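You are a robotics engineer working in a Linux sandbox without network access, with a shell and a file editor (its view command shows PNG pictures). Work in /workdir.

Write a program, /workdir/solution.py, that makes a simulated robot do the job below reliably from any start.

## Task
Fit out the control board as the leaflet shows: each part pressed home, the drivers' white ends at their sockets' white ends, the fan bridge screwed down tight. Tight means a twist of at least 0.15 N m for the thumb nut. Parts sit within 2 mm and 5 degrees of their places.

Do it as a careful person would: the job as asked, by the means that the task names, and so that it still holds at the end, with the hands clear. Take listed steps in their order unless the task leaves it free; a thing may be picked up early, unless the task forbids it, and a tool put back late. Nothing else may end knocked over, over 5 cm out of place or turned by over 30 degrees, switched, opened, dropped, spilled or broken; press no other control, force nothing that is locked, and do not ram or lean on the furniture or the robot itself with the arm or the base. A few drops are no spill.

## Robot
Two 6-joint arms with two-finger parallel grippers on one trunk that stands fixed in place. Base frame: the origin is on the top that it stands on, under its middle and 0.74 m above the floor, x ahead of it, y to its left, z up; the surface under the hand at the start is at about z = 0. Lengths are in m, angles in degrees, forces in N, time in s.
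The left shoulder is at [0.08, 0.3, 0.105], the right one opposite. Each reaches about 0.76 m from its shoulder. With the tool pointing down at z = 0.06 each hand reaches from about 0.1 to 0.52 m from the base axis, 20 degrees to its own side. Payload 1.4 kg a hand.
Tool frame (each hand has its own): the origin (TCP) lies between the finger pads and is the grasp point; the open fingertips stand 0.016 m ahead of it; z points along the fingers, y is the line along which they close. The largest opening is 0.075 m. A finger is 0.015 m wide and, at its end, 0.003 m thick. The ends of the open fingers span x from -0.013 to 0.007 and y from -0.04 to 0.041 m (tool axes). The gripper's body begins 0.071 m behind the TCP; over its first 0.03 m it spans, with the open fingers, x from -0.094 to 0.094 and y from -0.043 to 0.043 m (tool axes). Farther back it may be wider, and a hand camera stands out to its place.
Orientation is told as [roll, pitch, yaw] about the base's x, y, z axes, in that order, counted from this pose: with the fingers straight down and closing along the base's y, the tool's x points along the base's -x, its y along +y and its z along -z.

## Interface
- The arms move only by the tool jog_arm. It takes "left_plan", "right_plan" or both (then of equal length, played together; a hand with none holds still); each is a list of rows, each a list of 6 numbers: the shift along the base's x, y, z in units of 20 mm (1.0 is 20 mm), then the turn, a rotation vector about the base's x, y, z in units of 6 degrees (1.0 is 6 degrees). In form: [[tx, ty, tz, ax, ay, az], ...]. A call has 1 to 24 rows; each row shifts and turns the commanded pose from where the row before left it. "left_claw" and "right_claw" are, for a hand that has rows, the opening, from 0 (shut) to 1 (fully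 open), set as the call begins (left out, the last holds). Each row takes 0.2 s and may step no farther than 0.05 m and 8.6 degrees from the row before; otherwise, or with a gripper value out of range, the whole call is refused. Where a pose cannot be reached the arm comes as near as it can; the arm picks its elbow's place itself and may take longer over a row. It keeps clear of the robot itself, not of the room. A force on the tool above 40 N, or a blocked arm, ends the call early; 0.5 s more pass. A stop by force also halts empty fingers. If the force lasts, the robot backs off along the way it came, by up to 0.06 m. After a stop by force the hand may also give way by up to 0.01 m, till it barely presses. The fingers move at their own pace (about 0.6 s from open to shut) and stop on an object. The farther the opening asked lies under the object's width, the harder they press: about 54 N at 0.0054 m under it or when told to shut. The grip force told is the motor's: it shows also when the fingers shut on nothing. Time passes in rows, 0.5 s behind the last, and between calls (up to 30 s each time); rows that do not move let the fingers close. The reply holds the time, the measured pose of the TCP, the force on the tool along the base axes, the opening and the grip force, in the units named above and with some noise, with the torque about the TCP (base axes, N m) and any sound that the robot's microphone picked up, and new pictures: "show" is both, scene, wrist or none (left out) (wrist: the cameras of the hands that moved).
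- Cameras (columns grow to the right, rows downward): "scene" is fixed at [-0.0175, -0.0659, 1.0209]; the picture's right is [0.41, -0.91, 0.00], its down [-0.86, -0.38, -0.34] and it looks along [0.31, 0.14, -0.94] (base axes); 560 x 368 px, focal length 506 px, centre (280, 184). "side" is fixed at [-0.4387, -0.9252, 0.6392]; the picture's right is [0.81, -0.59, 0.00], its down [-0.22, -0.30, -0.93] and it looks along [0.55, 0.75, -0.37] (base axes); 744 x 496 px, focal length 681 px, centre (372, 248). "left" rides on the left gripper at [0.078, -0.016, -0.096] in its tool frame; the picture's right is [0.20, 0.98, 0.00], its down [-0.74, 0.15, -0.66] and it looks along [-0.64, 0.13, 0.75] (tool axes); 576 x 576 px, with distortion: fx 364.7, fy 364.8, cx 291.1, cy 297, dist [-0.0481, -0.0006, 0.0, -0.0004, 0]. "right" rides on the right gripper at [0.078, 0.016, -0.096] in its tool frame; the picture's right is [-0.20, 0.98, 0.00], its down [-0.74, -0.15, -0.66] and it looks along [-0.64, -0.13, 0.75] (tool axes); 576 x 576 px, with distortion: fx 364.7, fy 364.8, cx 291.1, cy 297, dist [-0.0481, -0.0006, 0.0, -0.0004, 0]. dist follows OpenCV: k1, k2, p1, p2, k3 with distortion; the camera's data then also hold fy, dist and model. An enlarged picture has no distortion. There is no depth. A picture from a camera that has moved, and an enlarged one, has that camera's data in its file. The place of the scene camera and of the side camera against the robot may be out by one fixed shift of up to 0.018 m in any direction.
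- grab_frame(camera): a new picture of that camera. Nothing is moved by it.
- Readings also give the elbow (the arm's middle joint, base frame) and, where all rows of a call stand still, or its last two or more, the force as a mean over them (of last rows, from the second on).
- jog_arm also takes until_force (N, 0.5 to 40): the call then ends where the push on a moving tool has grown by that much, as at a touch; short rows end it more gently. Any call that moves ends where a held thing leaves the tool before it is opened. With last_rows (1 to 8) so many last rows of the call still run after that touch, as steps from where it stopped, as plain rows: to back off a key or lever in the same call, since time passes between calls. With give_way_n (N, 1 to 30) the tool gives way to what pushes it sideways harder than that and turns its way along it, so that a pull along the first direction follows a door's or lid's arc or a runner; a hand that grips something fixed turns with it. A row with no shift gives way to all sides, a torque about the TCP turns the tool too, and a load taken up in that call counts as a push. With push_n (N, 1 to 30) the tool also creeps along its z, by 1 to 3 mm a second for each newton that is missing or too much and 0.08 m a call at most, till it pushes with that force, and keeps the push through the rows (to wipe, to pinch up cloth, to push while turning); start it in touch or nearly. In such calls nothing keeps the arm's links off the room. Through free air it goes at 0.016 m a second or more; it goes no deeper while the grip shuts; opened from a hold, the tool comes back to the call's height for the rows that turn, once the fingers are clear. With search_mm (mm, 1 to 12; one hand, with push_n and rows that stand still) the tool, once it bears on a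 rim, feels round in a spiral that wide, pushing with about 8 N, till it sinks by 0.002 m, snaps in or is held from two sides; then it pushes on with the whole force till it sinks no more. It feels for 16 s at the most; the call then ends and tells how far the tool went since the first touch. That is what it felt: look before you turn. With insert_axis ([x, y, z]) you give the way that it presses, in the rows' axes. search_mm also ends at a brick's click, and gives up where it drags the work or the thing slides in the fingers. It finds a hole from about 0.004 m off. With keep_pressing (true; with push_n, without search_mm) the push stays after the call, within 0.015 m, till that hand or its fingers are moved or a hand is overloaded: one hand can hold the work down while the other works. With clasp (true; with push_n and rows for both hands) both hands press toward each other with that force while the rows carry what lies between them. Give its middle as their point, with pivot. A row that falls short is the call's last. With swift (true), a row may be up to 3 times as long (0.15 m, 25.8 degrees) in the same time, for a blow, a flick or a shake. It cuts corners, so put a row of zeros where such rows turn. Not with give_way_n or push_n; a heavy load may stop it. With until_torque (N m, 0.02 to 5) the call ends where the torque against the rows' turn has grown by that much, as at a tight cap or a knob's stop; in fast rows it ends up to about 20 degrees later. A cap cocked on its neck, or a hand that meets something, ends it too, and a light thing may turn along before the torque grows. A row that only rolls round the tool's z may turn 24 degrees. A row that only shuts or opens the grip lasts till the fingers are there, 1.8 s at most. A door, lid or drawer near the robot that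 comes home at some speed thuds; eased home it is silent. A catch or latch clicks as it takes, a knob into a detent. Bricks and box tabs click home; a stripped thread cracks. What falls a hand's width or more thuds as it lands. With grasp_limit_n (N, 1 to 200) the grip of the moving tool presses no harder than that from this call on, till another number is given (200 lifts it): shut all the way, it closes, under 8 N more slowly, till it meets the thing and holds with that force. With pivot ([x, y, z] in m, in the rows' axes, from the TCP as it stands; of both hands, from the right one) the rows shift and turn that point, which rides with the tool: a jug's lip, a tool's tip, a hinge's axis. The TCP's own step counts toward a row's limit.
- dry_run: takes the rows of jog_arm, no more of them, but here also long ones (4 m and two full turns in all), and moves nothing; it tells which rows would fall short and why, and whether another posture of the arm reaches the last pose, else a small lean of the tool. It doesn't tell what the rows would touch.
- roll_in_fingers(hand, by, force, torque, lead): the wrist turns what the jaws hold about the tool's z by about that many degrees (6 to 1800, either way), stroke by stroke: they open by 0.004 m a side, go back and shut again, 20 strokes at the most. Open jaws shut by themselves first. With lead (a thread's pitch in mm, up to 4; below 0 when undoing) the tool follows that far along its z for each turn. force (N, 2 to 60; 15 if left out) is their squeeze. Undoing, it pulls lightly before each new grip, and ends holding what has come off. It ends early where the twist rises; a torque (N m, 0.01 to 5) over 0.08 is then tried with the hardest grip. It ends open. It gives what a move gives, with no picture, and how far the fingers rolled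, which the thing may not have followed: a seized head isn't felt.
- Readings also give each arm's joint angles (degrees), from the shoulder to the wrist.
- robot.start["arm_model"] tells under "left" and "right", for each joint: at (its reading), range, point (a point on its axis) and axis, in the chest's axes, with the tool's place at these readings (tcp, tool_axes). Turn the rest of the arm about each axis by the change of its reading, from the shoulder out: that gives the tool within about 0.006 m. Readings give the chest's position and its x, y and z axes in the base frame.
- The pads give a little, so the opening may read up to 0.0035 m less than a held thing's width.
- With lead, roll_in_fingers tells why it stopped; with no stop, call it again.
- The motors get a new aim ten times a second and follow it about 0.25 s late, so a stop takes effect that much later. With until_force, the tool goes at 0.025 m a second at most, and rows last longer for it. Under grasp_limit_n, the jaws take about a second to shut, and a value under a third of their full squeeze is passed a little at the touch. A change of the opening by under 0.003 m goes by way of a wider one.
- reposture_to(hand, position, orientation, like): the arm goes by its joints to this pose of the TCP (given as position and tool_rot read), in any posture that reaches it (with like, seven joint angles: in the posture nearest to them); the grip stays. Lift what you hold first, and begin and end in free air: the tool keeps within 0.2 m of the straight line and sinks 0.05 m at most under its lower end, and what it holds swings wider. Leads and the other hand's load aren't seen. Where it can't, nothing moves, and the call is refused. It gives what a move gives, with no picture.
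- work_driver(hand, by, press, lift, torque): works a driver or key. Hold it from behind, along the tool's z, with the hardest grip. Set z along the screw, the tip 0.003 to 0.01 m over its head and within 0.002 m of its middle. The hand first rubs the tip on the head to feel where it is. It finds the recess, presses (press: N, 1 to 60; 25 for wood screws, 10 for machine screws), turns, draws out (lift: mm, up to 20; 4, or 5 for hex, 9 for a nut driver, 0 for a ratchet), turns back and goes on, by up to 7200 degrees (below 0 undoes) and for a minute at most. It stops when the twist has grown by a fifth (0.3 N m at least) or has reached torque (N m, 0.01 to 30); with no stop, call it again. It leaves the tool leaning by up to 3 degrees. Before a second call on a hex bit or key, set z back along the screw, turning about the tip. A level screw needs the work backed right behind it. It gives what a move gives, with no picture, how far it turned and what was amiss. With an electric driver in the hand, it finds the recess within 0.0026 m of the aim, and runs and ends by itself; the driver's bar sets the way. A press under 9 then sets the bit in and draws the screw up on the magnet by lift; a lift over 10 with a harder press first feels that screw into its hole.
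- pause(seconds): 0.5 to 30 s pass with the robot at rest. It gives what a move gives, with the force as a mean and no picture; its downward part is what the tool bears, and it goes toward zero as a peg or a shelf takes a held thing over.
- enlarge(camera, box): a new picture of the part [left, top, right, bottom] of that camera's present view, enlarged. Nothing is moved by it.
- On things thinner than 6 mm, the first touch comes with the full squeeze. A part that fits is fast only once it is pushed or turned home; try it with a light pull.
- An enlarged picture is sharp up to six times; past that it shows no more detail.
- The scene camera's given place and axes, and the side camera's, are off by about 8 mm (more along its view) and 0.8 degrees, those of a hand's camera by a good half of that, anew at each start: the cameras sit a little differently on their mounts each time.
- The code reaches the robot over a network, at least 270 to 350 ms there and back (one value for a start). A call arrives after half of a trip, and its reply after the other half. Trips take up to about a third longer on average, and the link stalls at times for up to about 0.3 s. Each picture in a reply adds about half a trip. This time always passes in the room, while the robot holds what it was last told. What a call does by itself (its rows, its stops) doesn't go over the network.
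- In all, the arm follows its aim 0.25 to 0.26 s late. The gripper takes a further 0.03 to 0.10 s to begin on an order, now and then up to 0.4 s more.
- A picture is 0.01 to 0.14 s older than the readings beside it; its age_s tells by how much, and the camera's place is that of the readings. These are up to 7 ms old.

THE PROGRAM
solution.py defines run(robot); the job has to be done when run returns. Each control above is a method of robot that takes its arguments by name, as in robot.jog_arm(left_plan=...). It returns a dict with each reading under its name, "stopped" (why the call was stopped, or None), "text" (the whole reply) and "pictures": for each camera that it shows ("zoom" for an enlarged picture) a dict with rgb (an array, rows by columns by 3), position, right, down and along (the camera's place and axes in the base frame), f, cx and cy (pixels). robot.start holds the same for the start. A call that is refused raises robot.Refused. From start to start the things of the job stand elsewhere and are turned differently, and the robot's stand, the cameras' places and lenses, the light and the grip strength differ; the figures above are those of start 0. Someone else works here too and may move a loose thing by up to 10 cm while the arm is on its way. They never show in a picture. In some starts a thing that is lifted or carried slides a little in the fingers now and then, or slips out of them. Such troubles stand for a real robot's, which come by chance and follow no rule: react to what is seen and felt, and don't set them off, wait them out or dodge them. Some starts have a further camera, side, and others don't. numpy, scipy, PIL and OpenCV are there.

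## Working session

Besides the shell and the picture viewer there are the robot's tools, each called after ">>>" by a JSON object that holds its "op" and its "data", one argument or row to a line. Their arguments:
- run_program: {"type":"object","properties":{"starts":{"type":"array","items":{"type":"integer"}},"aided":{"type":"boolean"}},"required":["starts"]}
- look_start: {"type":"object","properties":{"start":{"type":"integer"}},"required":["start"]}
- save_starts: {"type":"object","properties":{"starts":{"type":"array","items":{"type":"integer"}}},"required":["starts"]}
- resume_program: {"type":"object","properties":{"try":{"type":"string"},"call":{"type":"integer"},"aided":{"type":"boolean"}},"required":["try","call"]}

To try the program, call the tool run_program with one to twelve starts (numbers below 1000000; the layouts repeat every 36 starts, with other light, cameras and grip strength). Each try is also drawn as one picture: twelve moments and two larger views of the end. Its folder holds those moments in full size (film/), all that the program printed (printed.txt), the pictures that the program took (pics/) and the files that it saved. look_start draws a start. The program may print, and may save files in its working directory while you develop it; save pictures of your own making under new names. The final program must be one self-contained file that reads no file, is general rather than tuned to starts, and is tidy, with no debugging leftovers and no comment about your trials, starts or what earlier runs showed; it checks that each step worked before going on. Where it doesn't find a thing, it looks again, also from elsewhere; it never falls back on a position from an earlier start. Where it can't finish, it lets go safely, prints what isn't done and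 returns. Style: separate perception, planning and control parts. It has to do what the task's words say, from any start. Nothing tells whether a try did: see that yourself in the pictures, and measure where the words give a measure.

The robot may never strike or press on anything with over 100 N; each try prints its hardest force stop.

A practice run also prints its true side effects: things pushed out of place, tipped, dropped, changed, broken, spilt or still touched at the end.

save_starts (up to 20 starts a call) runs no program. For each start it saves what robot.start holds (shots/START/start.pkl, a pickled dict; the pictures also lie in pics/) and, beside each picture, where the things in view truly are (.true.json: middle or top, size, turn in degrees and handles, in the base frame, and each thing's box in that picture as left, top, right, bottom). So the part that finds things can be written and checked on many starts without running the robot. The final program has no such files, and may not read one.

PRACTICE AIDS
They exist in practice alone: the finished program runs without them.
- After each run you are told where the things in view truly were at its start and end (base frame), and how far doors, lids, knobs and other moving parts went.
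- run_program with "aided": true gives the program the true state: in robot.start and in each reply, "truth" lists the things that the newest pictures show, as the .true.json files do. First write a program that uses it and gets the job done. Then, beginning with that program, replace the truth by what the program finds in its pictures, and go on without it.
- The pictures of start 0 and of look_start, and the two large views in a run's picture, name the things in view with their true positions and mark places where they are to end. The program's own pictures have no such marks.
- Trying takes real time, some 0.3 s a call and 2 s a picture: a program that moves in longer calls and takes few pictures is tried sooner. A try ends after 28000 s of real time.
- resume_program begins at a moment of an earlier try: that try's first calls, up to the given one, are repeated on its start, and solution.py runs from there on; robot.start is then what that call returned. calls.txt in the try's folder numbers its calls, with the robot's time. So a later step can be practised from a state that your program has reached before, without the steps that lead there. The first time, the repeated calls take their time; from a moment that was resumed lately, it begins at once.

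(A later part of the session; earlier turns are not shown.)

```bash
cd /workdir; cat src/74_hands.py src/45_parts.py
```

```text
# ======================================================================================
# Handling: taking parts, setting them down and putting them home
# ======================================================================================

PUSHES = (10, 16, 22, 27, 31)
FINGERTIPS = np.array([-0.8, 0, 16])
NUT_TWIST = 0.28  # N m as read, mean of two readings; friction in the wrist takes a little of it


def clear_height(tool, part):
    """How far a tool at a part has to rise for its fingertips to be well over it."""
    return part.corners[:, 2].max() - apply(tool, [(-6, 0, 16), (6, 0, 16)])[:, 2].min() + 16


class Hands:
    """The steps of the work; each one checks its outcome and raises a Setback if that is amiss."""

    def __init__(self, eyes):
        self.eyes, self.trunk, self.bench = eyes, eyes.trunk, eyes.bench

    def costs(self, arm, tools, opening, without=(), lift=0.0):
        return arm.reach.costs(tools, arm.reach.hand(opening), self.trunk.boxes(arm, without), lift)

    # Taking and setting down

    def reach_round(self, part, move):
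        """Brings the open fingers round a part."""
        arm, opening, part.pose = self.trunk.arms[move.arm], move.width + move.spare, move.source
        goal = part.pose @ move.grasp
        way_up = unit(EZ - goal[:3, 1] * goal[2, 1])
        height = clear_height(goal, part)
        self.trunk.travel(arm, arm.joints_for(shifted(goal, way_up * height)), opening)
        if not self.eyes.refit(arm, part):
            raise Setback(f"the {part.kind.name} is no longer where it was")
        seen = part.pose
        self.bench.ground(part)
        arm.trim = part.pose @ inv(seen) @ arm.trim
        planned, goal = goal, part.pose @ move.grasp
        if np.any(np.array(pose_gap(goal, planned)) > 4) and np.isinf(self.costs(arm, shifted(goal, 2 * EZ)[None], opening, [part])):
            raise Setback(f"the {part.kind.name} has shifted")
        fine = min(move.spare / 12, 0.8)
        over = shifted(goal, way_up * (height - 11))
        arm.glide(over)
        arm.settle(over, (2.5 * fine, 2.5 * fine, 3, 1.5, 1.5, 2), rounds=2)
        ready = arm.raised(goal, 3.0)
        arm.glide(ready, 0.15)
        arm.settle(ready, (fine, fine, 1.8, 1.2, 1.2, 1.5), rounds=3)
        tips_low = apply(goal, [(-6.3, 0, 15.5), (6.2, 0, 15)])[:, 2].min() < part.corners[:, 2].min() + 1.8
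        arm.lower(goal[2, 3] - 1.2 * tips_low)
        return arm

    def pick(self, part, move):
        arm = self.reach_round(part, move)
        for _ in range(2):
            with suppress(Setback):
                arm.grip(0.0)
                break
        if not move.width - 4.5 < arm.gap < move.width + 2:
            arm.grip(move.width + move.spare)
            raise Setback(f"the {part.kind.name} was not gripped")
        arm.load, arm.held, arm.gripped = part, inv(arm.tool) @ part.pose, arm.gap
        if self.way_out(arm).any():
            self.work_loose(arm)
        self.lift(arm)
        if not self.eyes.measure_load(arm):
            raise Setback(f"the {part.kind.name} can't be made out in the fingers")
        return arm

    def way_out(self, arm):
        return way_out(arm.load.kind, arm.carried, self.bench.board)

    def work_loose(self, arm):
        """Draws a load that is caught in the printed board out sideways, twisting it to and fro till it gives."""
        start, outward = arm.carried, unit(self.way_out(arm))
        for stroke in range(40):
            origin = arm.carried[:3, 3]
            twisted = pose((*origin[:2], start[2, 3]), rot(EZ * 16 * (-1) ** stroke) @ start[:3, :3])
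            bearing = arm.bearing(9 * outward + 6 * EZ, origin)
            arm.follow([arm.q, arm.joints_for(twisted @ inv(arm.held))], dwell=0, bearing=bearing)
            if np.linalg.norm(arm.carried[:3, 3] - origin) > 12:
                break
        arm.relax()

    def lift(self, arm):
        """Raises the hand; a load that turns out to be caught is let go of where it is."""
        arm.rise(EZ * 32)
        if arm.load and (arm.lag > 14 or self.way_out(arm).any()):
            name = arm.load.kind.name
            arm.relax()
            self.let_go(arm, RELEASE_OPENING)
            raise Setback(f"the {name} is caught")

    def let_go(self, arm, spare):
        """Opens the fingers and draws them up and away."""
        part, part.pose = arm.load, arm.carried
        part.covariance = np.linalg.inv(belief(2, 3))
        arm.load = None
        arm.grip(arm.gap + 1 + spare)
        arm.rise(EZ * clear_height(arm.tool, part))

    def set_down(self, arm, target=None):
        """Sets the load down at the target, or else wherever it can rest."""
        part = arm.load
        spots = free_spots(self.trunk.boxes(arm), self.bench.terrain, arm.tool[:3, 3], part.kind.shape.reach)
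        targets = [resting_pose(part.kind, spot, up, heading) for up in part.kind.rests for spot in spots for heading in range(0, 360, 20)]
        targets = np.array([part.pose] + targets + ([] if target is None else [target]))
        costs = self.costs(arm, pose(2.5 * EZ) @ targets @ inv(arm.held), arm.gap + RELEASE_OPENING)
        costs[0] = min(costs[0] + 12, 99)
        if target is not None:
            costs[:-1] += 10 + 10 * np.linalg.norm(targets[:-1, 2, :3] - target[2, :3], axis=1)
        target = targets[costs.argmin()]
        self.trunk.travel(arm, arm.joints_for(shifted(target @ inv(arm.held), EZ * 26)))
        self.eyes.measure_load(arm)
        goal = target @ inv(arm.held)
        ready = arm.raised(goal, 5.0)
        arm.glide(ready, 0.2)
        arm.settle(ready, (3, 3, 2.5, 0.8, 0.8, 3), rounds=3)
        arm.lower(goal[2, 3] - 1.5)
        self.let_go(arm, 8)
        self.bench.ground(part)

    # Putting home

    def line_up(self, arm, seat):
        """Brings the load's pins, or its holes, just over their place."""
        kind = arm.load.kind
        entry = shifted(seat, EZ * kind.pins)
        shift, tilt, turn = kind.leeway
        for attempt in range(7):
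            self.eyes.register(arm, entry[:3, 3], kind.shape.reach + 22)
            goal = arm.raised(entry @ inv(arm.held), 3.5)
            tip = apply(arm.held, EZ * kind.shape.lo[:, 2].min())
            tolerance = np.array([shift, shift, 1.5, tilt, tilt, turn]) * (1.4 + 0.3 * max(attempt - 2, 0))
            if arm.settle(goal, tolerance, tip, rounds=0):
                return
            if pose_gap(arm.tool, goal)[0] > 4:
                arm.glide(shifted(goal, EZ * 1.5), 0.15)
            arm.settle(goal, tolerance / 1.4, tip)
        raise Setback(f"the {kind.name} could not be lined up")

    def insert(self, arm, seat):
        """Puts the load into its place as far as the hand can follow; tells whether it snapped home."""
        part, kind = arm.load, arm.load.kind
        seats, heights = like_poses(kind, seat), np.arange(0, kind.pins - 1.4, 0.75)
        costs = np.array([self.costs(arm, pose(EZ * (height + 1)) @ seats @ inv(arm.held), arm.gap + 2) + height for height in heights])
        entries = pose(EZ * kind.pins) @ seats @ inv(arm.held)
        costs += arm.reach.joint_costs(entries) + arm.reach.sway(entries) + np.nan_to_num(np.abs(arm.model.rough_joints(entries)[:, 5])) / 60
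        if np.isinf(costs.min()):
            raise Setback(f"the {kind.name} sits badly in the fingers")
        seat = seats[costs.min(0).argmin()]
        floor = heights[np.isfinite(costs[:, costs.min(0).argmin()])][0]
        self.trunk.travel(arm, arm.joints_for(shifted(seat @ inv(arm.held), EZ * (kind.pins + 16))))
        for _ in range(4):
            self.line_up(arm, seat)
            snapped = (self.slip_on if kind in (BRIDGE, NUT) else self.push_in)(arm, seat, floor)
            if snapped is not None:
                arm.relax()
                return snapped
            arm.rise(EZ * 9, 0.15)
        raise Setback(f"the {kind.name} would not go in")

    def push_in(self, arm, seat, floor):
        """Pushes the load in, no lower than the floor; None if it missed, else whether it snapped home."""
        kind = arm.load.kind
        arm.lower(arm.tool[2, 3] - (arm.carried[2, 3] - seat[2, 3]) + max(kind.pins - 3, floor))
        for force in PUSHES if angle_between(arm.tool[:3, 2], -EZ) < 30 else PUSHES[:2]:
            if floor and arm.carried[2, 3] - seat[2, 3] < floor + 0.3:
                break
            if arm.push(force, arm.carried[:3, 3]):
                return True
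            if force == PUSHES[0] and arm.carried[2, 3] - seat[2, 3] > kind.pins - 2.5:
                self.eyes.register(arm, seat[:3, 3], kind.shape.reach + 22)
                if arm.carried[2, 3] - seat[2, 3] > kind.pins - 0.9:
                    return None
        return False

    def slip_on(self, arm, seat, floor):
        """Lowers the load over its studs; None if it missed."""
        kind = arm.load.kind
        arm.lower(arm.tool[2, 3] - (arm.carried[2, 3] - seat[2, 3]) + kind.pins - 4.5)
        self.eyes.register(arm, seat[:3, 3], kind.shape.reach + 22)
        ends = apply(arm.carried, [(x, 0, 0) for x in (POST_X if kind is BRIDGE else [0])])
        if ends[:, 2].max() - seat[2, 3] > kind.pins - 0.9:
            return None
        if kind is BRIDGE:
            arm.glide(seat @ inv(arm.held), 0.1)
            arm.push(4, arm.carried[:3, 3])
        return False

    def hover(self, part, seat):
        """Brings the fingertips, a little apart, over a part that stands in its place; gives the arm and the tool's pose on the part."""
        shape = part.kind.shape
        top, opening = apply(seat, EZ * shape.hi[:, 2].max()), 2 * shape.hi[:, 0].max() - 8.5
        turns = np.array(list(itertools.product((-90, 90), range(-16, 17, 4))))
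        tools = np.array([pose(top, seat[:3, :3] @ rot(EZ * heading) @ rot(EY * lean) @ DOWN) @ pose(-FINGERTIPS) for heading, lean in turns])
        costs = np.array([self.costs(arm, tools, opening, [part], part.kind.pins + 4) + np.abs(turns[:, 1]) / 2 + self.trunk.is_parked(arm)
                          for arm in self.trunk.arms])
        side, k = np.unravel_index(costs.argmin(), costs.shape)
        if np.isinf(costs[side, k]):
            raise Setback(f"the {part.kind.name} can't be reached from above")
        arm = self.trunk.arms[side]
        self.trunk.travel(arm, arm.joints_for(shifted(tools[k], EZ * (part.kind.pins + 22))), opening)
        return arm, tools[k]

    def press(self, arm, part, tool):
        """Presses a part home with the fingertips."""
        goal = shifted(tool, apply(part.pose, EZ * part.kind.shape.hi[:, 2].max()) - apply(tool, FINGERTIPS))
        ready = arm.raised(goal, 4.0)
        arm.glide(ready, 0.2)
        arm.settle(ready, (0.8, 0.8, 2, 1.5, 1.5, 4), FINGERTIPS, rounds=3)
        arm.lower(goal[2, 3] - 1.5)
        snapped = any(arm.push(force, apply(arm.tool, FINGERTIPS)) for force in PUSHES)
        arm.relax()
        arm.rise(EZ * 26)
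        return snapped

    def screw_down(self, nut, seat):
        """Turns a nut that stands on its stud, stroke by stroke, till it is down and tight."""
        plans = [plan_stroke(arm.reach, seat, self.trunk.boxes(arm, [nut])) for arm in self.trunk.arms]
        arm, (_, run) = max(zip(self.trunk.arms, plans), key=lambda option: option[1][0] - 30 * self.trunk.is_parked(option[0]))
        if len(run) * STROKE_STEP < 60:
            raise Setback("there is no room to turn the thumb nut")
        opening, tight, heights = NUT.holds[0][1] + SPARE_OPENING, False, []
        patience = int(2 * 360 / (len(run) * STROKE_STEP)) + 3
        self.trunk.travel(arm, arm.joints_for(shifted(run[0], EZ * 36)), opening)
        while len(heights) <= patience or min(heights[-patience:]) < min(heights[:-patience]) - 0.2:
            offset = self.eyes.check_seat(arm, nut, seat)
            if offset is None or np.hypot(*offset[:2]) > 3:
                raise Setback("the thumb nut is not on its stud")
            if tight and offset[2] < 1.8:
                return arm.rise(EZ * 30)
            heights.append(offset[2])
            tools = pose((*offset[:2], max(offset[2], 0))) @ run
            if arm.tool[2, 3] > tools[0, 2, 3] + 4:
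                arm.glide(tools[0], 0.2)
            arm.settle(tools[0], (0.6, 0.6, 1.5, 1.5, 1.5, 5), EZ * 7, rounds=3)
            tight = self.stroke(arm, tools, opening, 5 if offset[2] < 2.8 else len(run))
        raise Setback("the thumb nut did not get tight")

    def stroke(self, arm, tools, opening, at_a_time):
        """Grips a nut, turns it through these tool poses or till it is tight, lets go and turns back; tells if it is tight."""
        way, twists = np.array([arm.joints_for(tool) for tool in tools]), [0.0, 0.0]
        try:
            arm.grip(0.0)
            turning = way + (arm.q - way[0]) * (1, 1, 1, 1, 1, 0)
            for first in range(1, len(way), at_a_time):
                arm.follow([arm.q, *turning[first:first + at_a_time]], bearing=arm.bearing(-6 * EZ, arm.tool[:3, 3]))
                twists.append(arm.torque[2])
                if np.mean(twists[-2:]) > NUT_TWIST:
                    break
        finally:
            arm.grip(opening)
        arm.follow([arm.q, *way[:first + at_a_time - 1][::-1]])
        return np.mean(twists[-2:]) > NUT_TWIST

    # After a setback

    def back_off(self, arm):
        if arm.load and abs(arm.gap - arm.gripped) > 3.5:
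            self.eyes.lose(arm.load, arm.carried[:3, 3])
            arm.load = None
        for _ in range(2):
            with suppress(Setback):
                arm.relax()
                if arm.tool[2, 3] < 85:
                    self.lift(arm)
                break

    def recover(self):
        """Gets both hands empty and into free air."""
        for arm in self.trunk.arms:
            if not self.trunk.is_parked(arm) or arm.load:
                arm.reach.shunned.append(arm.q)
                self.back_off(arm)
            for _ in range(4):
                if arm.load:
                    try:
                        self.set_down(arm)
                    except Setback:
                        self.back_off(arm)
            if arm.load:
                with suppress(Setback):
                    lowest = apply(arm.carried, arm.load.kind.shape.corners)[:, 2].min()
                    arm.glide(shifted(arm.tool, EZ * (self.bench.level_under(arm.tool[:3, 3]) - lowest)), 0.15)
                with suppress(Setback):
                    self.let_go(arm, RELEASE_OPENING)


# ======================================================================================
# Perception: the parts and what else lies about
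# ======================================================================================

@dataclass(eq=False)
class Part:
    """A part as last seen; `covariance` tells how sure its pose is, `rests` how it has been set down so far."""
    kind: Kind
    pose: np.ndarray
    covariance: np.ndarray
    home: bool = False
    setbacks: int = 0
    rests: tuple = ()

    @property
    def middle(self):
        return apply(self.pose, self.kind.shape.centre)

    @property
    def corners(self):
        return apply(self.pose, self.kind.shape.corners)


@dataclass
class Sighting:
    """A part fitted to pictures, the evidence for it, and the least share of its edges that they show."""
    part: Part
    evidence: float
    support: float


def like_poses(kind, where):
    return np.array([where @ pose(rotation=rot(EZ * turn)) for turn in kind.turns])


def offset_from(kind, where, wanted):
    """How a part's pose differs from a wanted one, whichever way round it may be: shift and turn."""
    return min((difference(where, each) for each in like_poses(kind, wanted)), key=lambda step: np.linalg.norm(step[3:]))


def loosened(covariance, shift, turn):
    return covariance + np.linalg.inv(belief(shift, turn))


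def rotations_of(kind):
    ups = (EZ,) if kind is BRIDGE else (EZ, -EZ, EX) if kind is NUT else (EZ, -EZ, EX, -EX, EY, -EY)
    span = kind.turns[1] if len(kind.turns) > 1 else 360
    step = min(15, 260 / kind.shape.reach)
    return [rot(EZ * heading) @ rot_between(up, EZ) for up in ups
            for heading in np.arange(0, span if up[2] else 360, step)]


def track(view, kind, expected, prior, blockers, radius=9.0):
    """Fits a part that is about where it is expected, and searches round there if it fits badly."""
    fit = fit_shape(view, kind.shape, expected, prior, 3.0, blockers)
    if fit.support < 0.65 and radius:
        rotations = [rot(turn) @ expected[:3, :3] for turn in (np.zeros(3), *(10 * np.eye(3)), *(-10 * np.eye(3)))]
        for start in search_shape(view, kind.shape, kind.colour, apply(expected, kind.shape.centre), rotations, radius, blockers):
            other = fit_shape(view, kind.shape, start, prior / 6, 2.5, blockers, expected=expected)
            fit = other if other.evidence > fit.evidence + 10 else fit
    return fit


def fit_in_views(views, kind, start, radius):
    """Fits a part in several views (view, blockers) in turn; in the first it may lie `radius` from its start."""
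    where, covariance, evidence, support = start, np.linalg.inv(belief(8, 8)), 0.0, []
    for view, blockers in views:
        fit = track(view, kind, where, np.linalg.inv(covariance), blockers, radius)
        where, covariance, radius = fit.pose, loosened(np.linalg.inv(fit.information), 1.2, 0.5), 7.0
        evidence += fit.evidence + COLOUR_WEIGHT * colour_evidence(view, kind, where, blockers)
        support.append(fit.support)
    return Sighting(Part(kind, where, covariance), evidence, min(support))


def identify(views, kinds, centre, radius=12.0, guess=None):
    """The parts of these kinds that may lie round a point, the likeliest first."""
    found = [fit_in_views(views, guess.kind, guess.pose, radius)] if guess else []
    for kind, first in itertools.product(kinds, range(len(views))[-2:]):
        ordered = views[first:] + views[:first]
        view, blockers = ordered[0]
        starts = search_shape(view, kind.shape, kind.colour, centre, rotations_of(kind), radius, blockers, keep=6)
        found += [fit_in_views(ordered, kind, start, 0) for start in starts]
    if found:
        best = max(found, key=lambda sighting: sighting.evidence).part
        turned = [rot(axis * turn) for axis in np.eye(3) for turn in (180, -18, 18)] if len(best.kind.rests) > 1 else []
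        shape = best.kind.shape
        middle = pose((*shape.corners[shape.corners[:, 2] == shape.corners[:, 2].max(), :2].mean(0), shape.centre[2]))
        found += [fit_in_views(views, best.kind, best.pose @ middle @ pose(rotation=turn) @ inv(middle), 7) for turn in turned]
    return sorted(found, key=lambda sighting: -sighting.evidence)


def lead_of(sightings):
    """By how much evidence the first sighting beats the best that is turned otherwise."""
    best = sightings[0]
    rivals = [other.evidence for other in sightings
              if np.linalg.norm(offset_from(best.part.kind, other.part.pose, best.part.pose)[3:]) > 30]
    return best.evidence - max(rivals, default=0.0)


def find_in_seat(view, kind, seat, blockers):
    """Fits a part that stands in its place, home or not; if it fits badly, it may be cocked."""
    starts = [shifted(seat, EZ * share * kind.pins) for share in (0, 0.4, 0.8)]
    fits = [fit_shape(view, kind.shape, start, belief((0.5, 0.5, 3), 3), 2.5, blockers) for start in starts]
    if max(fit.support for fit in fits) < 0.7:
        for start, axis in itertools.product(starts[1:], (EX, -EX, EY, -EY)):
            cocked = start @ pose(-EZ * kind.pins, rot(axis * min(14, 180 / kind.shape.reach))) @ pose(EZ * kind.pins)
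            fits.append(fit_shape(view, kind.shape, cocked, belief((1, 1, 2), 6), 2.5, blockers))
    return max(fits, key=lambda fit: fit.evidence)
```

```bash
cd /workdir; cat src/70_eyes.py src/20_models.py
```

```text
# ======================================================================================
# Looking: taking the hands' cameras to where they see what is needed
# ======================================================================================

class Eyes:
    """Keeps the knowledge of the arms and of the bench up to date."""

    def __init__(self, trunk):
        self.trunk, self.bench = trunk, trunk.bench
        self.calibration = Calibration([arm.model for arm in trunk.arms])

    # The arms and the board

    def calibrate(self):
        for arm in self.trunk.arms:
            view = arm.view()
            view.camera = arm.model.mount
            fit = fit_gripper(view, round(arm.gap))
            if fit.support > 0.3:
                self.calibration.add_mount(arm.model, fit)
        for arm in self.trunk.arms:
            seen, tried = 0, []
            while seen < 9 and len(tried) < 18:
                with suppress(Setback):
                    seen += self.sight_board(arm, seen, tried)
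            if seen < 5:
                raise Setback("the board was not found")

    def sight_board(self, arm, seen, tried):
        """Looks at the board from where that teaches most; tells whether it was seen."""
        calibration, model = self.calibration, arm.model
        tried.append(arm.q + 360)
        ahead = pose((350, 70 * (0, 0, 1, -1)[len(tried) % 4], BOARD_HEIGHT))
        expected = ahead if calibration.board is None else calibration.board
        distances = (340,) if seen == 0 else (260, 340) if seen < 3 else (190, 260, 340)
        tools, sights = arm.reach.viewpoints(expected[:3, 3], distances, self.trunk.boxes(arm), 40 if seen < 3 else 20)
        options = [(q, sight) for q, sight in zip(model.rough_joints(tools), sights) if np.abs(q - tried).max(1).min() > 15]

        def worth(option):
            q, sight = option
            far = np.abs(q - arm.q).max()
            if seen == 0:
                return -200 * sight[2] - 0.2 * far
            return np.linalg.slogdet(calibration.doubt(model, q))[1] - (far / (25 * seen + 10)) ** 2

        if not options:
            return False
        tried[-1] = max(options[::len(options) // 250 + 1], key=worth)[0]
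        self.trunk.travel(arm, tried[-1])
        doubt = 99 if calibration.board is None else 2.5 * np.sqrt(np.trace(calibration.doubt(model, arm.q)[:3, :3]))
        view = arm.view(expected[:3, 3], 115 + 1.5 * doubt)
        guesses = [expected] * (calibration.board is not None) + board_by_colour(view, expected[:3, 3])
        fit = find_board(view, guesses, doubt, arm.blockers())
        if fit:
            calibration.add_board(model, arm.q, arm.play, view.camera, fit)
            self.bench.fixtures[BOARD] = calibration.board
        return fit is not None

    # The whole bench

    def survey(self, near=None, kinds=(*SMALL_KINDS, BRIDGE)):
        """Looks over the bench, round a point first if one is given, till no part of these kinds is missing."""
        visited = []
        for sweep in range(3):
            interest = np.float32(WORK_AREA)
            if near is not None:
                interest *= 0.03 + np.exp(-0.5 * np.sum((CELLS - near[:2]) ** 2, axis=2) / 80 ** 2)
            charts = []
            for _ in range(14):
                with suppress(Setback):
                    arm = self.look_from_afar(interest, visited)
                    charts.append(Chart(arm.view(), self.robot_blockers(arm)))
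                    interest[grown(charts[-1].shown, -14)] = 0
                    self.find_large_things(charts)
                    self.find_small_parts(arm, charts[-1], thorough=near is not None or sweep > 0)
                    self.bench.terrain.take(charts, self.bench.outlines())
                unseen = np.sum((interest > 0) & ~self.bench.terrain.paper) / WORK_AREA.sum()
                if not any(map(self.bench.missing, kinds)) and (near is not None or sweep or unseen < 0.1):
                    return
                if unseen < 0.015:
                    break

    def robot_blockers(self, arm):
        boxes = [box for each in self.trunk.arms for box in each.reach.limb_boxes(each.q, 32)[:1]] + self.trunk.body[:2]
        return arm.blockers() + box_blockers(boxes)

    def look_from_afar(self, interest, visited):
        """Takes a camera to where it sees most of what is of interest, not from where it has been."""
        busy = [arm for arm in self.trunk.arms if not self.trunk.is_parked(arm)][-1:] or self.trunk.arms[:1]
        dense = cv2.GaussianBlur(interest[::5, ::5], (0, 0), 6, borderType=cv2.BORDER_CONSTANT)
        dense *= np.where(CELLS[::5, ::5, 1] * busy[0].reach.side > -30, 1.0, 0.2) * (interest[::5, ::5] > 0)
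        target = np.r_[CELLS[::5, ::5][np.unravel_index(dense.argmax(), dense.shape)], 0]
        wanted = interest[::10, ::10] > 0
        points, weights = at_level(0)[::10, ::10][wanted], interest[::10, ::10][wanted]
        interest[grown(hull_of(target[None]), 20)] = 0
        arm = self.trunk.nearest(target)[0]
        tools, _ = arm.reach.viewpoints(np.minimum(target, (470, 999, 0)), (220, 250, 285, 320), self.trunk.boxes(arm), 14)
        if not len(tools):
            raise Setback("no place to look from")
        tools = tools[::len(tools) // 300 + 1]
        lens = {**arm.lens, "f": 0.93 * arm.lens["f"]}
        view = View(lens, arm.model.mount)
        clear, worth = clear_pixels(view, [(gripper_shape(FULL_OPENING), np.eye(4))]), []
        clear = cv2.erode(np.uint8(clear), np.ones((5, 5)), borderValue=0) > 0
        joints = arm.model.rough_joints(tools)
        for tool, q in zip(tools, joints):
            view.camera = tool @ arm.model.mount
            again = sum(np.linalg.norm(view.camera[:3, 3] - eye) < 60 for eye in visited)
            worth.append((weights @ in_sight(view, clear, points) + 1e-3) / (1 + again) / (1 + np.abs(q - arm.q).max() / 400))
        visited.append((tools[np.argmax(worth)] @ arm.model.mount)[:3, 3])
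        self.trunk.travel(arm, joints[np.argmax(worth)], FULL_OPENING)
        return arm

    def find_large_things(self, charts):
        for shape, material in ((PAD, "pink"), (STAND, "metal")):
            if shape not in self.bench.fixtures and (fit := find_flat(charts, shape, material)):
                self.bench.fixtures[shape] = pose((*fit.pose[:2, 3], 0), rot(EZ * heading_of(fit.pose)))
        if self.bench.missing(BRIDGE) and (fit := find_flat(charts, BRIDGE.shape, BRIDGE.colour)):
            self.bench.add(Part(BRIDGE, fit.pose, np.linalg.inv(fit.information)))

    def find_small_parts(self, arm, chart, thorough):
        """Takes an enlarged picture of each spot in a chart that may be a missing part."""
        bench, tried = self.bench, []
        for kind, cue in [(kind, kind.colour or "hole") for kind in SMALL_KINDS] + [(NUT, "gleam")] * thorough:
            lookalikes = ("white", "metal") if cue == "gleam" else ("green", "brass")
            alike = [BOARD] if kind is PLUG and not thorough else [solid for solid in BOARD.solids if solid.material in lookalikes]
            while bench.missing(kind):
                known = [part.corners for part in bench.parts] + [apply(bench.board, each.corners) for each in alike]
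                seeds = [seed for seed in chart.seeds(cue, known) if all(np.linalg.norm(seed - other) > 7 for other in tried)]
                if not seeds:
                    break
                tried.append(seeds[0])
                spot = chart.view.on_level(chart.view.pixels(seeds[0]), seeds[0][2] + bench.level_under(seeds[0]) / 2)
                view = arm.view(spot, 36)
                middle = sample(view.rgb, view.pixels(spot + np.mgrid[-9:10, -9:10, :1].T[0]))
                kinds = [k for k in SMALL_KINDS if k is kind or kind.colour and k.colour and likeness(middle, k.colour).mean() > 0.08]
                sightings = identify([(view, arm.blockers() + bench.blockers(spot))], kinds, spot)
                sightings = [each for each in sightings if all(np.linalg.norm(each.part.middle - p.middle) > 9 for p in bench.parts)]
                if sightings and sightings[0].support > 0.55 and sightings[0].evidence > 38:
                    bench.ground(sightings[0].part)
                    bench.add(sightings[0].part)

    # One part

    def close_views(self, part):
        """Enlarged views (view, blockers) of a part from near by, each from another side."""
        centre, size = part.middle, part.kind.shape.reach
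        for arm in self.trunk.nearest(centre):
            boxes = self.trunk.boxes(arm, [part]) + [box_between(pose(centre * (1, 1, 0)), (-size, -size, 0), (size, size, centre[2] + 20))]
            tools, sights = arm.reach.viewpoints(centre, (170, 200, 235, 280) if size < 40 else (220, 260, 300), boxes, 12)
            joints = arm.model.rough_joints(tools)
            cost = (np.degrees(np.arccos(-sights[:, 2])) / 12 - 2.7) ** 2 + np.linalg.norm(tools[:, :3, 3] - centre, axis=1) / 70
            for _ in range(min(len(tools), 4)):
                k = np.argmin(cost + np.abs(joints - arm.q).max(1) / 40)
                cost = cost + 12 * np.maximum(sights @ sights[k] - 0.55, 0)
                with suppress(Setback):
                    self.trunk.travel(arm, joints[k], FULL_OPENING)
                    self.anchor(arm, centre)
                    yield arm.view(centre, size + 16), arm.blockers() + self.bench.blockers(centre, [part])

    def inspect(self, part):
        """Makes sure of a loose part's pose; if it is gone, it is forgotten and looked for."""
        views, best = [], None
        for sight in itertools.islice(self.close_views(part), 4):
            views.append(sight)
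            if len(part.kind.rests) > 1:
                sightings = identify(views, [part.kind], part.middle, guess=part)
            else:
                sightings = [fit_in_views(views[::-1], part.kind, part.pose, 14)]
            best = sightings[0] if sightings[0].support > 0.5 else None
            if best is None:
                views = []
                if sightings[0].support < 0.25:
                    break
                continue
            shift, turn = np.linalg.norm(offset_from(part.kind, best.part.pose, part.pose).reshape(2, 3), axis=1)
            if lead_of(sightings) > 30 and (len(views) > 1 or shift < 8 and turn < 10 and best.support > 0.65):
                break
        if best is None:
            self.lose(part, part.middle)
            raise Setback(f"the {part.kind.name} is not where it was")
        part.pose, part.covariance = best.part.pose, best.part.covariance
        self.bench.ground(part)
        self.bench.terrain.take([], [part.corners])

    def lose(self, part, near):
        self.bench.parts = [other for other in self.bench.parts if other is not part]
        self.bench.last_seen[part.kind] = near

    def refit(self, arm, part):
        """Brings a part's pose up to date from where the arm stands; tells whether it was seen."""
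        self.anchor(arm, part.middle)
        view = arm.view(part.middle, part.kind.shape.reach + 12)
        prior = np.linalg.inv(loosened(part.covariance, 1.2, 0.7))
        fit = track(view, part.kind, part.pose, prior, arm.blockers() + self.bench.blockers(part.middle, [part]))
        if fit.support > 0.5:
            part.pose, part.covariance = fit.pose, np.linalg.inv(fit.information)
        return fit.support > 0.5

    def measure_load(self, arm, view=None):
        """Finds how the load sits in the fingers; tells whether it was seen."""
        kind, fresh = arm.load.kind, view is None
        view = copy(arm.view(apply(arm.carried, kind.shape.centre), kind.shape.reach + 8) if fresh else view)
        view.camera, hand = arm.model.mount, [(gripper_shape(round(arm.gap)), np.eye(4))]
        loose = belief((1.5, 2, 1.2), (1.5, 4, 3))
        fit = track(view, kind, arm.held, loose, hand, 6)
        if not fresh and np.all(np.abs(difference(fit.pose, arm.held)) < (0.8, 0.5, 0.8, 1.5, 2.5, 1.5)):
            fit = fit_shape(view, kind.shape, fit.pose, belief((0.5, 0.2, 0.5), (0.5, 1.5, 0.5)), 1.0, hand, expected=arm.held)
        if fit.support > 0.4:
            arm.held = fit.pose
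        return fit.support > 0.4

    def register(self, arm, point, radius):
        """Trims the arm's pose by a view of the board, or the bridge on it, and measures any load; gives the view."""
        view = arm.view(point, radius)
        if arm.load and not (self.measure_load(arm, view) or self.measure_load(arm)):
            raise Setback(f"the {arm.load.kind.name} can't be made out in the fingers")
        bridges = [(BRIDGE.shape, part.pose) for part in self.bench.parts if part.home and part.kind is BRIDGE]
        for shape, where in [(BOARD, self.bench.board), *bridges]:
            blockers = arm.blockers() + self.bench.blockers(point, [arm.load, shape])
            fit = fit_shape(view, shape, where, belief(1.5, 0.3), 3.0, blockers)
            if fit.support < 0.6:
                fit = max(fit, fit_shape(view, shape, where, belief(3, 0.5), 7.0, blockers), key=lambda each: each.evidence)
            if fit.support > 0.45 and fit.points > 40:
                arm.trim = where @ inv(fit.pose) @ arm.trim
                view.camera = arm.tool @ arm.model.mount
                return view
        raise Setback("the board can't be made out")

    def anchor(self, arm, point):
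        """At a point near the board, trims the arm's pose by the board if that is in sight."""
        local = apply(inv(self.bench.board), point)
        if np.all(np.abs(local[:2]) < (135, 100)):
            with suppress(Setback):
                self.register(arm, apply(self.bench.board, np.clip(local, (-80, -45, 0), (80, 50, 0))), 60)

    def check_seat(self, arm, part, seat):
        """Sees how a part sits in its place: its offset (shift, turn), or None if it isn't there."""
        kind = part.kind
        view = self.register(arm, seat[:3, 3], kind.shape.reach + 25)
        blockers = arm.blockers() + self.bench.blockers(seat[:3, 3], [part])
        fit = find_in_seat(view, kind, seat, blockers)
        if fit.support < 0.5:
            return None
        part.pose, part.covariance = fit.pose, np.linalg.inv(fit.information)
        return offset_from(kind, fit.pose, seat)


# ======================================================================================
# Models of the things
# ======================================================================================
# A part's frame has its origin in the plane on which it sits when home, z up, -y to the front.
# The board's frame has its origin on the printed face, x to the right and y to the back.

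MATERIALS = {  # colour, rank of brightness
    "ground": ((100, 103, 110), 2), "black": ((45, 45, 47), 1), "slot": ((12, 12, 12), -1),
    "white": ((225, 225, 218), 4), "metal": ((185, 187, 190), 3), "brass": ((170, 130, 45), 2),
    "blue": ((30, 75, 175), 2), "gold": ((200, 135, 30), 2), "sky": ((40, 125, 205), 2),
    "red": ((210, 35, 35), 2), "yellow": ((230, 170, 25), 3), "green": ((60, 150, 75), 3),
    "orange": ((230, 110, 30), 3), "pcb": ((25, 105, 55), 2), "tan": ((200, 150, 90), 3),
    "pink": ((232, 150, 165), 3),
}
MATERIAL_INDEX = {name: i for i, name in enumerate(MATERIALS)}
HUES = unit(np.array([colour for colour, _ in MATERIALS.values()], float))
SHADE_RANK = np.array([rank for _, rank in MATERIALS.values()])

BOARD_HEIGHT = 15.6
DRIVER_X, PLUG_X, FUSE_X, RELAY_X, POST_X = (-45, -15, 15, 45), (-68, -36), (-3, 30), 66, (-76, 76)
BACK_ROW, FRONT_ROW = 30, -28
POST_TOP, STUD_TOP, PLATE = 31, 43, 4


def blade(middle, width, length, bevel=1.0):
    half = width / 2
    side = [(half, 0), (half, bevel - length), (half - 0.8 * bevel, -length)]
    return [(middle + u, v) for u, v in side] + [(middle - u, v) for u, v in side[::-1]]


def lettering(lines, level, width):
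    """Strokes of print along polylines."""
    strokes = []
    for line in lines:
        for a, b in zip(np.array(line[:-1]), np.array(line[1:])):
            aside = unit(b - a)[::-1] * [width / 2, -width / 2]
            strokes.append(marking([a - aside, b - aside, b + aside, a + aside], 2, level, 1, "black", fine=True))
    return strokes


def driver_solids(colour):
    solids = [block(0, 0, 15.2, 20.4, 0, 2.45, "black"), block(0, 0, 15.2, 20.4, 2.45, 4.05, colour),
              block(0, -8.05, 15.2, 4.3, 4.05, 9, "white", radius=0.3), block(0, 2.3, 14, 14.6, 4.05, 7, colour)]
    solids += [block((k - 2.5) * 2.55, 2.3, 1.25, 14.6, 7, 17, colour, fine=0 < k < 5) for k in range(6)]
    return solids + [block(x, (k - 3.5) * 2.54, 0.75, 0.75, -6, 0, "brass", fine=0 < k < 7)
                     for x in (-6.35, 6.35) for k in range(8)]


def plug_solids():
    solids = [block(0, 0, 17.1, 11.9, 0, 15, "green", radius=0.5)]
    solids += [Solid(blade(x, width, 7.9), 1, -3.45, 3.45, "green") for x, width in ((-3.66, 6.5), (4.38, 4.5))]
    for x in (-3.8, 3.8):
        solids += [marking(rectangle(x, 1, 4.55, 5.1), 2, 15, 1, "black"),
                   Solid(circle(x, 9.05, 4.3), 1, -5.95, -6.45, "metal"),
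                   marking(rectangle(x, 9.05, 4.1, 0.8), 1, -6.45, -1, "black", fine=True)]
    return solids


def relay_solids():
    two = np.array([(-4.55, 2.4), (-4.1, 3.0), (-3.3, 3.0), (-2.85, 2.3), (-4.6, 0.25), (-2.45, 0.25)])
    nought = circle(-1.0, -2.65, 2.0, 8, 22.5) * [0.92, 1.5] + [-0.1, 1.32]
    text = [two + [0, 1.05], two + [0, -4.3], np.r_[nought, nought[:1]],
            [(-0.4, 1.05), (-0.4, 4.3), (-2.0, 1.95), (0.35, 1.95)], [(2.1, 4.35), (3.35, 1.1), (4.6, 4.35)],
            [(2.1, -4.3), (3.35, -1.0), (4.6, -4.3)], [(2.6, -3.2), (4.1, -3.2)]]
    return ([block(0, 0, 22.6, 15.2, 0, 25.1, "yellow", radius=0.9)] + lettering(text, 25.2, 0.6)
            + [Solid(blade(0, 6.4, 9, 1.2), 0, x - 0.4, x + 0.4, "metal") for x in (-8, 2.4, 7.4)])


def fuse_solids(colour):
    solids = [block(0, 0, 18.55, 4.2, 0, 10.3, colour, radius=0.4), block(0, 0, 19.1, 4.9, 10.3, 12.4, colour, radius=0.4)]
    return solids + [Solid(blade(x, 5.3, 6.5), 1, -0.35, 0.35, "metal") for x in (-4.65, 4.65)]


def nut_solids():
    return [Solid(circle(0, 0, 11.6, 24), 2, 0, 10.4, "metal"), Solid(circle(0, 0, 22.9, 32), 2, 10.4, 21.2, "metal"),
            marking(circle(0, 0, 21.1, 32), 2, 22, 1, "white"), marking(circle(0, 0, 5.9), 2, 22.03, 1, "black"),
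            marking(circle(0, 0, 5.9), 2, 0, -1, "black")]


def bridge_solids():
    solids = [block(0, 0, 172, 44.2, 0, PLATE + 0.2, "orange", radius=0.5)]
    for side in (-1, 1):
        x = 24 * side
        solids += [marking(circle(76 * side, 0, 6.6), 2, PLATE + 0.2, 1, "black"), block(x, 0, 39.7, 39.7, PLATE, 14, "black"),
                   marking(circle(x, 0, 17.1, 24), 2, 14, 1, "white")]
        solids += [marking(circle(x + a, b, 4.5, 12), 2, 14.3, 1, "metal", fine=True) for a in (-16, 16) for b in (-16, 16)]
    return solids


def board_solids():
    def socket(x, y, width, depth, height, material, holes, inside="slot"):
        return [block(x, y, width, depth, 0, height, material)] + [
            marking(rectangle(x + at, y, *size), 2, height, 1, inside, fine=True) for at, *size in holes]

    solids = [block(0, 3, 180, 114.6, -1.6, 0, "pcb"), block(0, 3, 196, 124, -BOARD_HEIGHT, 6 - BOARD_HEIGHT, "pcb", radius=2)]
    for x in DRIVER_X:
        solids += socket(x, BACK_ROW, 18.9, 24, 8.5, "black", [(-6.35, 3.1, 20.85), (6.35, 3.1, 20.85)])
        solids += [block(x, BACK_ROW - 13.27, 18.9, 2.55, 0, 8.45, "white"), Solid(circle(x, 54, 6.35), 2, 0, 7.5, "metal", radius=0.4)]
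    for x in PLUG_X:
        solids += socket(x, FRONT_ROW, 18.9, 12.9, 10, "green", [(-3.66, 8.6, 9.1), (4.44, 6.6, 9.1)], "pcb")
    for x in FUSE_X:
        solids += socket(x, FRONT_ROW, 21.3, 7.3, 10, "black", [(-4.65, 7.7, 3.3), (4.65, 7.7, 3.3)])
    solids += socket(RELAY_X, FRONT_ROW, 24.1, 16.9, 11, "black", [(x, 3.3, 8.9) for x in (-8, 2.4, 7.4)])
    for x in POST_X:
        solids += [Solid(circle(x, BACK_ROW, 10, 6, 30), 2, 0, POST_TOP, "brass"),
                   Solid(circle(x, BACK_ROW, 5.05), 2, POST_TOP, STUD_TOP - 1.1, "metal"),
                   marking(circle(x, BACK_ROW, 3.1), 2, STUD_TOP, 1, "white"), marking(circle(np.sign(x) * 94.1, 3, 6), 2, -8, 1, "metal")]
        solids += [marking(circle(np.sign(x) * 85, y, 5), 2, 1.6, 1, "metal") for y in (-49, 55)]
    for first, count in ((-80, 11), (32, 9)):
        for k, y in itertools.product(range(count), (0, -9)):
            solids += [block(first + 6 * k, y, 3.4, 1.7, 0, 0.63, "metal", fine=True),
                       marking(rectangle(first + 6 * k, y, 2.14, 1.7), 2, 0.63, 1, "tan" if y and k % 2 == 0 else "black", fine=True)]
    return solids + [block(0, -3, 14, 14, 0, 1.3, "black"), block(0, -3, 17, 12.2, 0, 0.6, "metal"),
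                     block(0, -3, 12.2, 17, 0, 0.6, "metal"), block(18.1, -3, 10.3, 4, 0, 2.9, "metal", radius=1)]


def stand_solids():
    solids = [block(0, 0, 140, 96, 0, 5, "metal", radius=1)]
    for x, y, width, depth, top in ((-46, 24, 27, 16.5, 16), (0, 24, 24.3, 10.3, 13.5), (46, 24, 24.3, 10.3, 13.5),
                                    (-26, -24, 23, 16.5, 15), (26, -24, 23, 16.5, 15)):
        solids += [block(x, y, width, depth, 5, top, "metal"), marking(rectangle(x, y, width - 8, depth - 8), 2, top, 1, "black")]
    return solids


@dataclass(eq=False)
class Kind:
    """A sort of part.

    Each of its `holds` is a pair of faces for the fingers: the heading of the line across them, their
    distance apart, their length, and their lower and upper edges. `pins` is how far the part goes into
    its place, `turns` are the turns about z that leave it the same, `rests` the axes that may point
    up when it is set down, and `leans` the angles from straight above at which it may be gripped.
    `leeway` tells how closely it has to be lined up with its place: shift, tilt and turn.
    """
    name: str
    shape: Shape
    colour: str
    holds: tuple
    pins: float
    turns: tuple = (0,)
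    rests: tuple = (EZ, EX, -EX, EY, -EY)
    leans: range = range(-180, 180, 5)
    leeway: tuple = (0.3, 1.6, 1.2)


BLUE_DRIVER, GOLD_DRIVER = (Kind(f"{colour} driver", Shape(driver_solids(colour)), colour,
                                 ((0, 15.2, 19, 0, 14), (90, 20.4, 15, 0, 9)), 6) for colour in ("blue", "gold"))
BLUE_FUSE, RED_FUSE = (Kind(f"{name} fuse", Shape(fuse_solids(colour)), colour, ((0, 19.1, 4.6, 0, 12.4), (90, 4.9, 18, 0, 12.4)),
                            6.5, (0, 180), (EY, -EY)) for name, colour in (("blue", "sky"), ("red", "red")))
RELAY = Kind("relay", Shape(relay_solids()), "yellow", ((0, 22.6, 14, 0, 25), (90, 15.2, 21, 0, 25)), 9)
PLUG = Kind("plug", Shape(plug_solids()), "green", ((0, 17.1, 11.5, 0, 15), (90, 12.4, 16, 0, 15)), 7.9)
BRIDGE = Kind("fan bridge", Shape(bridge_solids()), "orange", ((90, 44.2, 30, 0, 6),), STUD_TOP - POST_TOP,
              (0, 180), (EZ,), range(-30, 31, 5), (0.55, 0.8, 0.35))
NUT = Kind("thumb nut", Shape(nut_solids(), 0.72), None, ((90, 22.8, 4, 10.5, 21.5), (90, 11.6, 4, 0, 10.4)), STUD_TOP - POST_TOP - PLATE,
           tuple(range(0, 360, 15)), (EZ, EX, -EX), range(-180, 180, 10), (0.3, 1.6, 9))
SMALL_KINDS = (BLUE_DRIVER, GOLD_DRIVER, RELAY, PLUG, BLUE_FUSE, RED_FUSE, NUT)
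BOARD, STAND, PAD = Shape(board_solids()), Shape(stand_solids()), Shape([block(0, 0, 124, 96, 0, 5, "pink", radius=1)])

# The leaflet's steps in their order: what goes where on the board.
STEPS = (
    [(f"driver {name}", kind, (x, BACK_ROW, 8.5)) for name, kind, x in
     zip(("X", "Y", "Z", "FEED"), 3 * [BLUE_DRIVER] + [GOLD_DRIVER], DRIVER_X)],
    [("15 A fuse", BLUE_FUSE, (FUSE_X[0], FRONT_ROW, 10)), ("10 A fuse", RED_FUSE, (FUSE_X[1], FRONT_ROW, 10))],
    [("relay", RELAY, (RELAY_X, FRONT_ROW, 11))] + [(f"{name} plug", PLUG, (x, FRONT_ROW, 10)) for name, x in zip(("BED", "HEAD"), PLUG_X)],
    [("fan bridge", BRIDGE, (0, BACK_ROW, POST_TOP))],
    [(f"{name} nut", NUT, (x, BACK_ROW, POST_TOP + PLATE)) for name, x in zip(("left", "right"), POST_X)],
)

# Sections of a finger in the tool's frame: z, back and front x, inner and outer y beyond half the opening.
FINGER = np.array([(16, -6.1, 4.5, 0, 1.8), (14.5, -6.3, 6.2, 0, 2.65), (3.15, -16.9, 5.7, 0.1, 5.06),
                   (-10.7, -28.8, 5.8, 0.75, 7.44), (-27, -44.1, 7.4, 1.8, 12.2), (-47, -76, 7.3, 3.0, 20.5),
                   (-52, -94, 7.3, 3.2, 21.8), (-69, -94, 7.3, 3.2, 21.8)])
FULL_OPENING = 75.0


@lru_cache(maxsize=None)
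def gripper_shape(opening):
    solids = [block(-44, 0, 100, 90, -90, -69, "black")]
    for side in (-1, 1):
        sections = [[(x, side * (opening / 2 + y)) for x, y in ((back, inner), (front, inner), (front, outer), (back, outer))]
                    for _, back, front, inner, outer in FINGER]
        solids += [Solid(sections[i], 2, FINGER[i, 0], FINGER[i + 1, 0], "black", ending=sections[i + 1]) for i in range(len(FINGER) - 1)]
    return Shape(solids)
```

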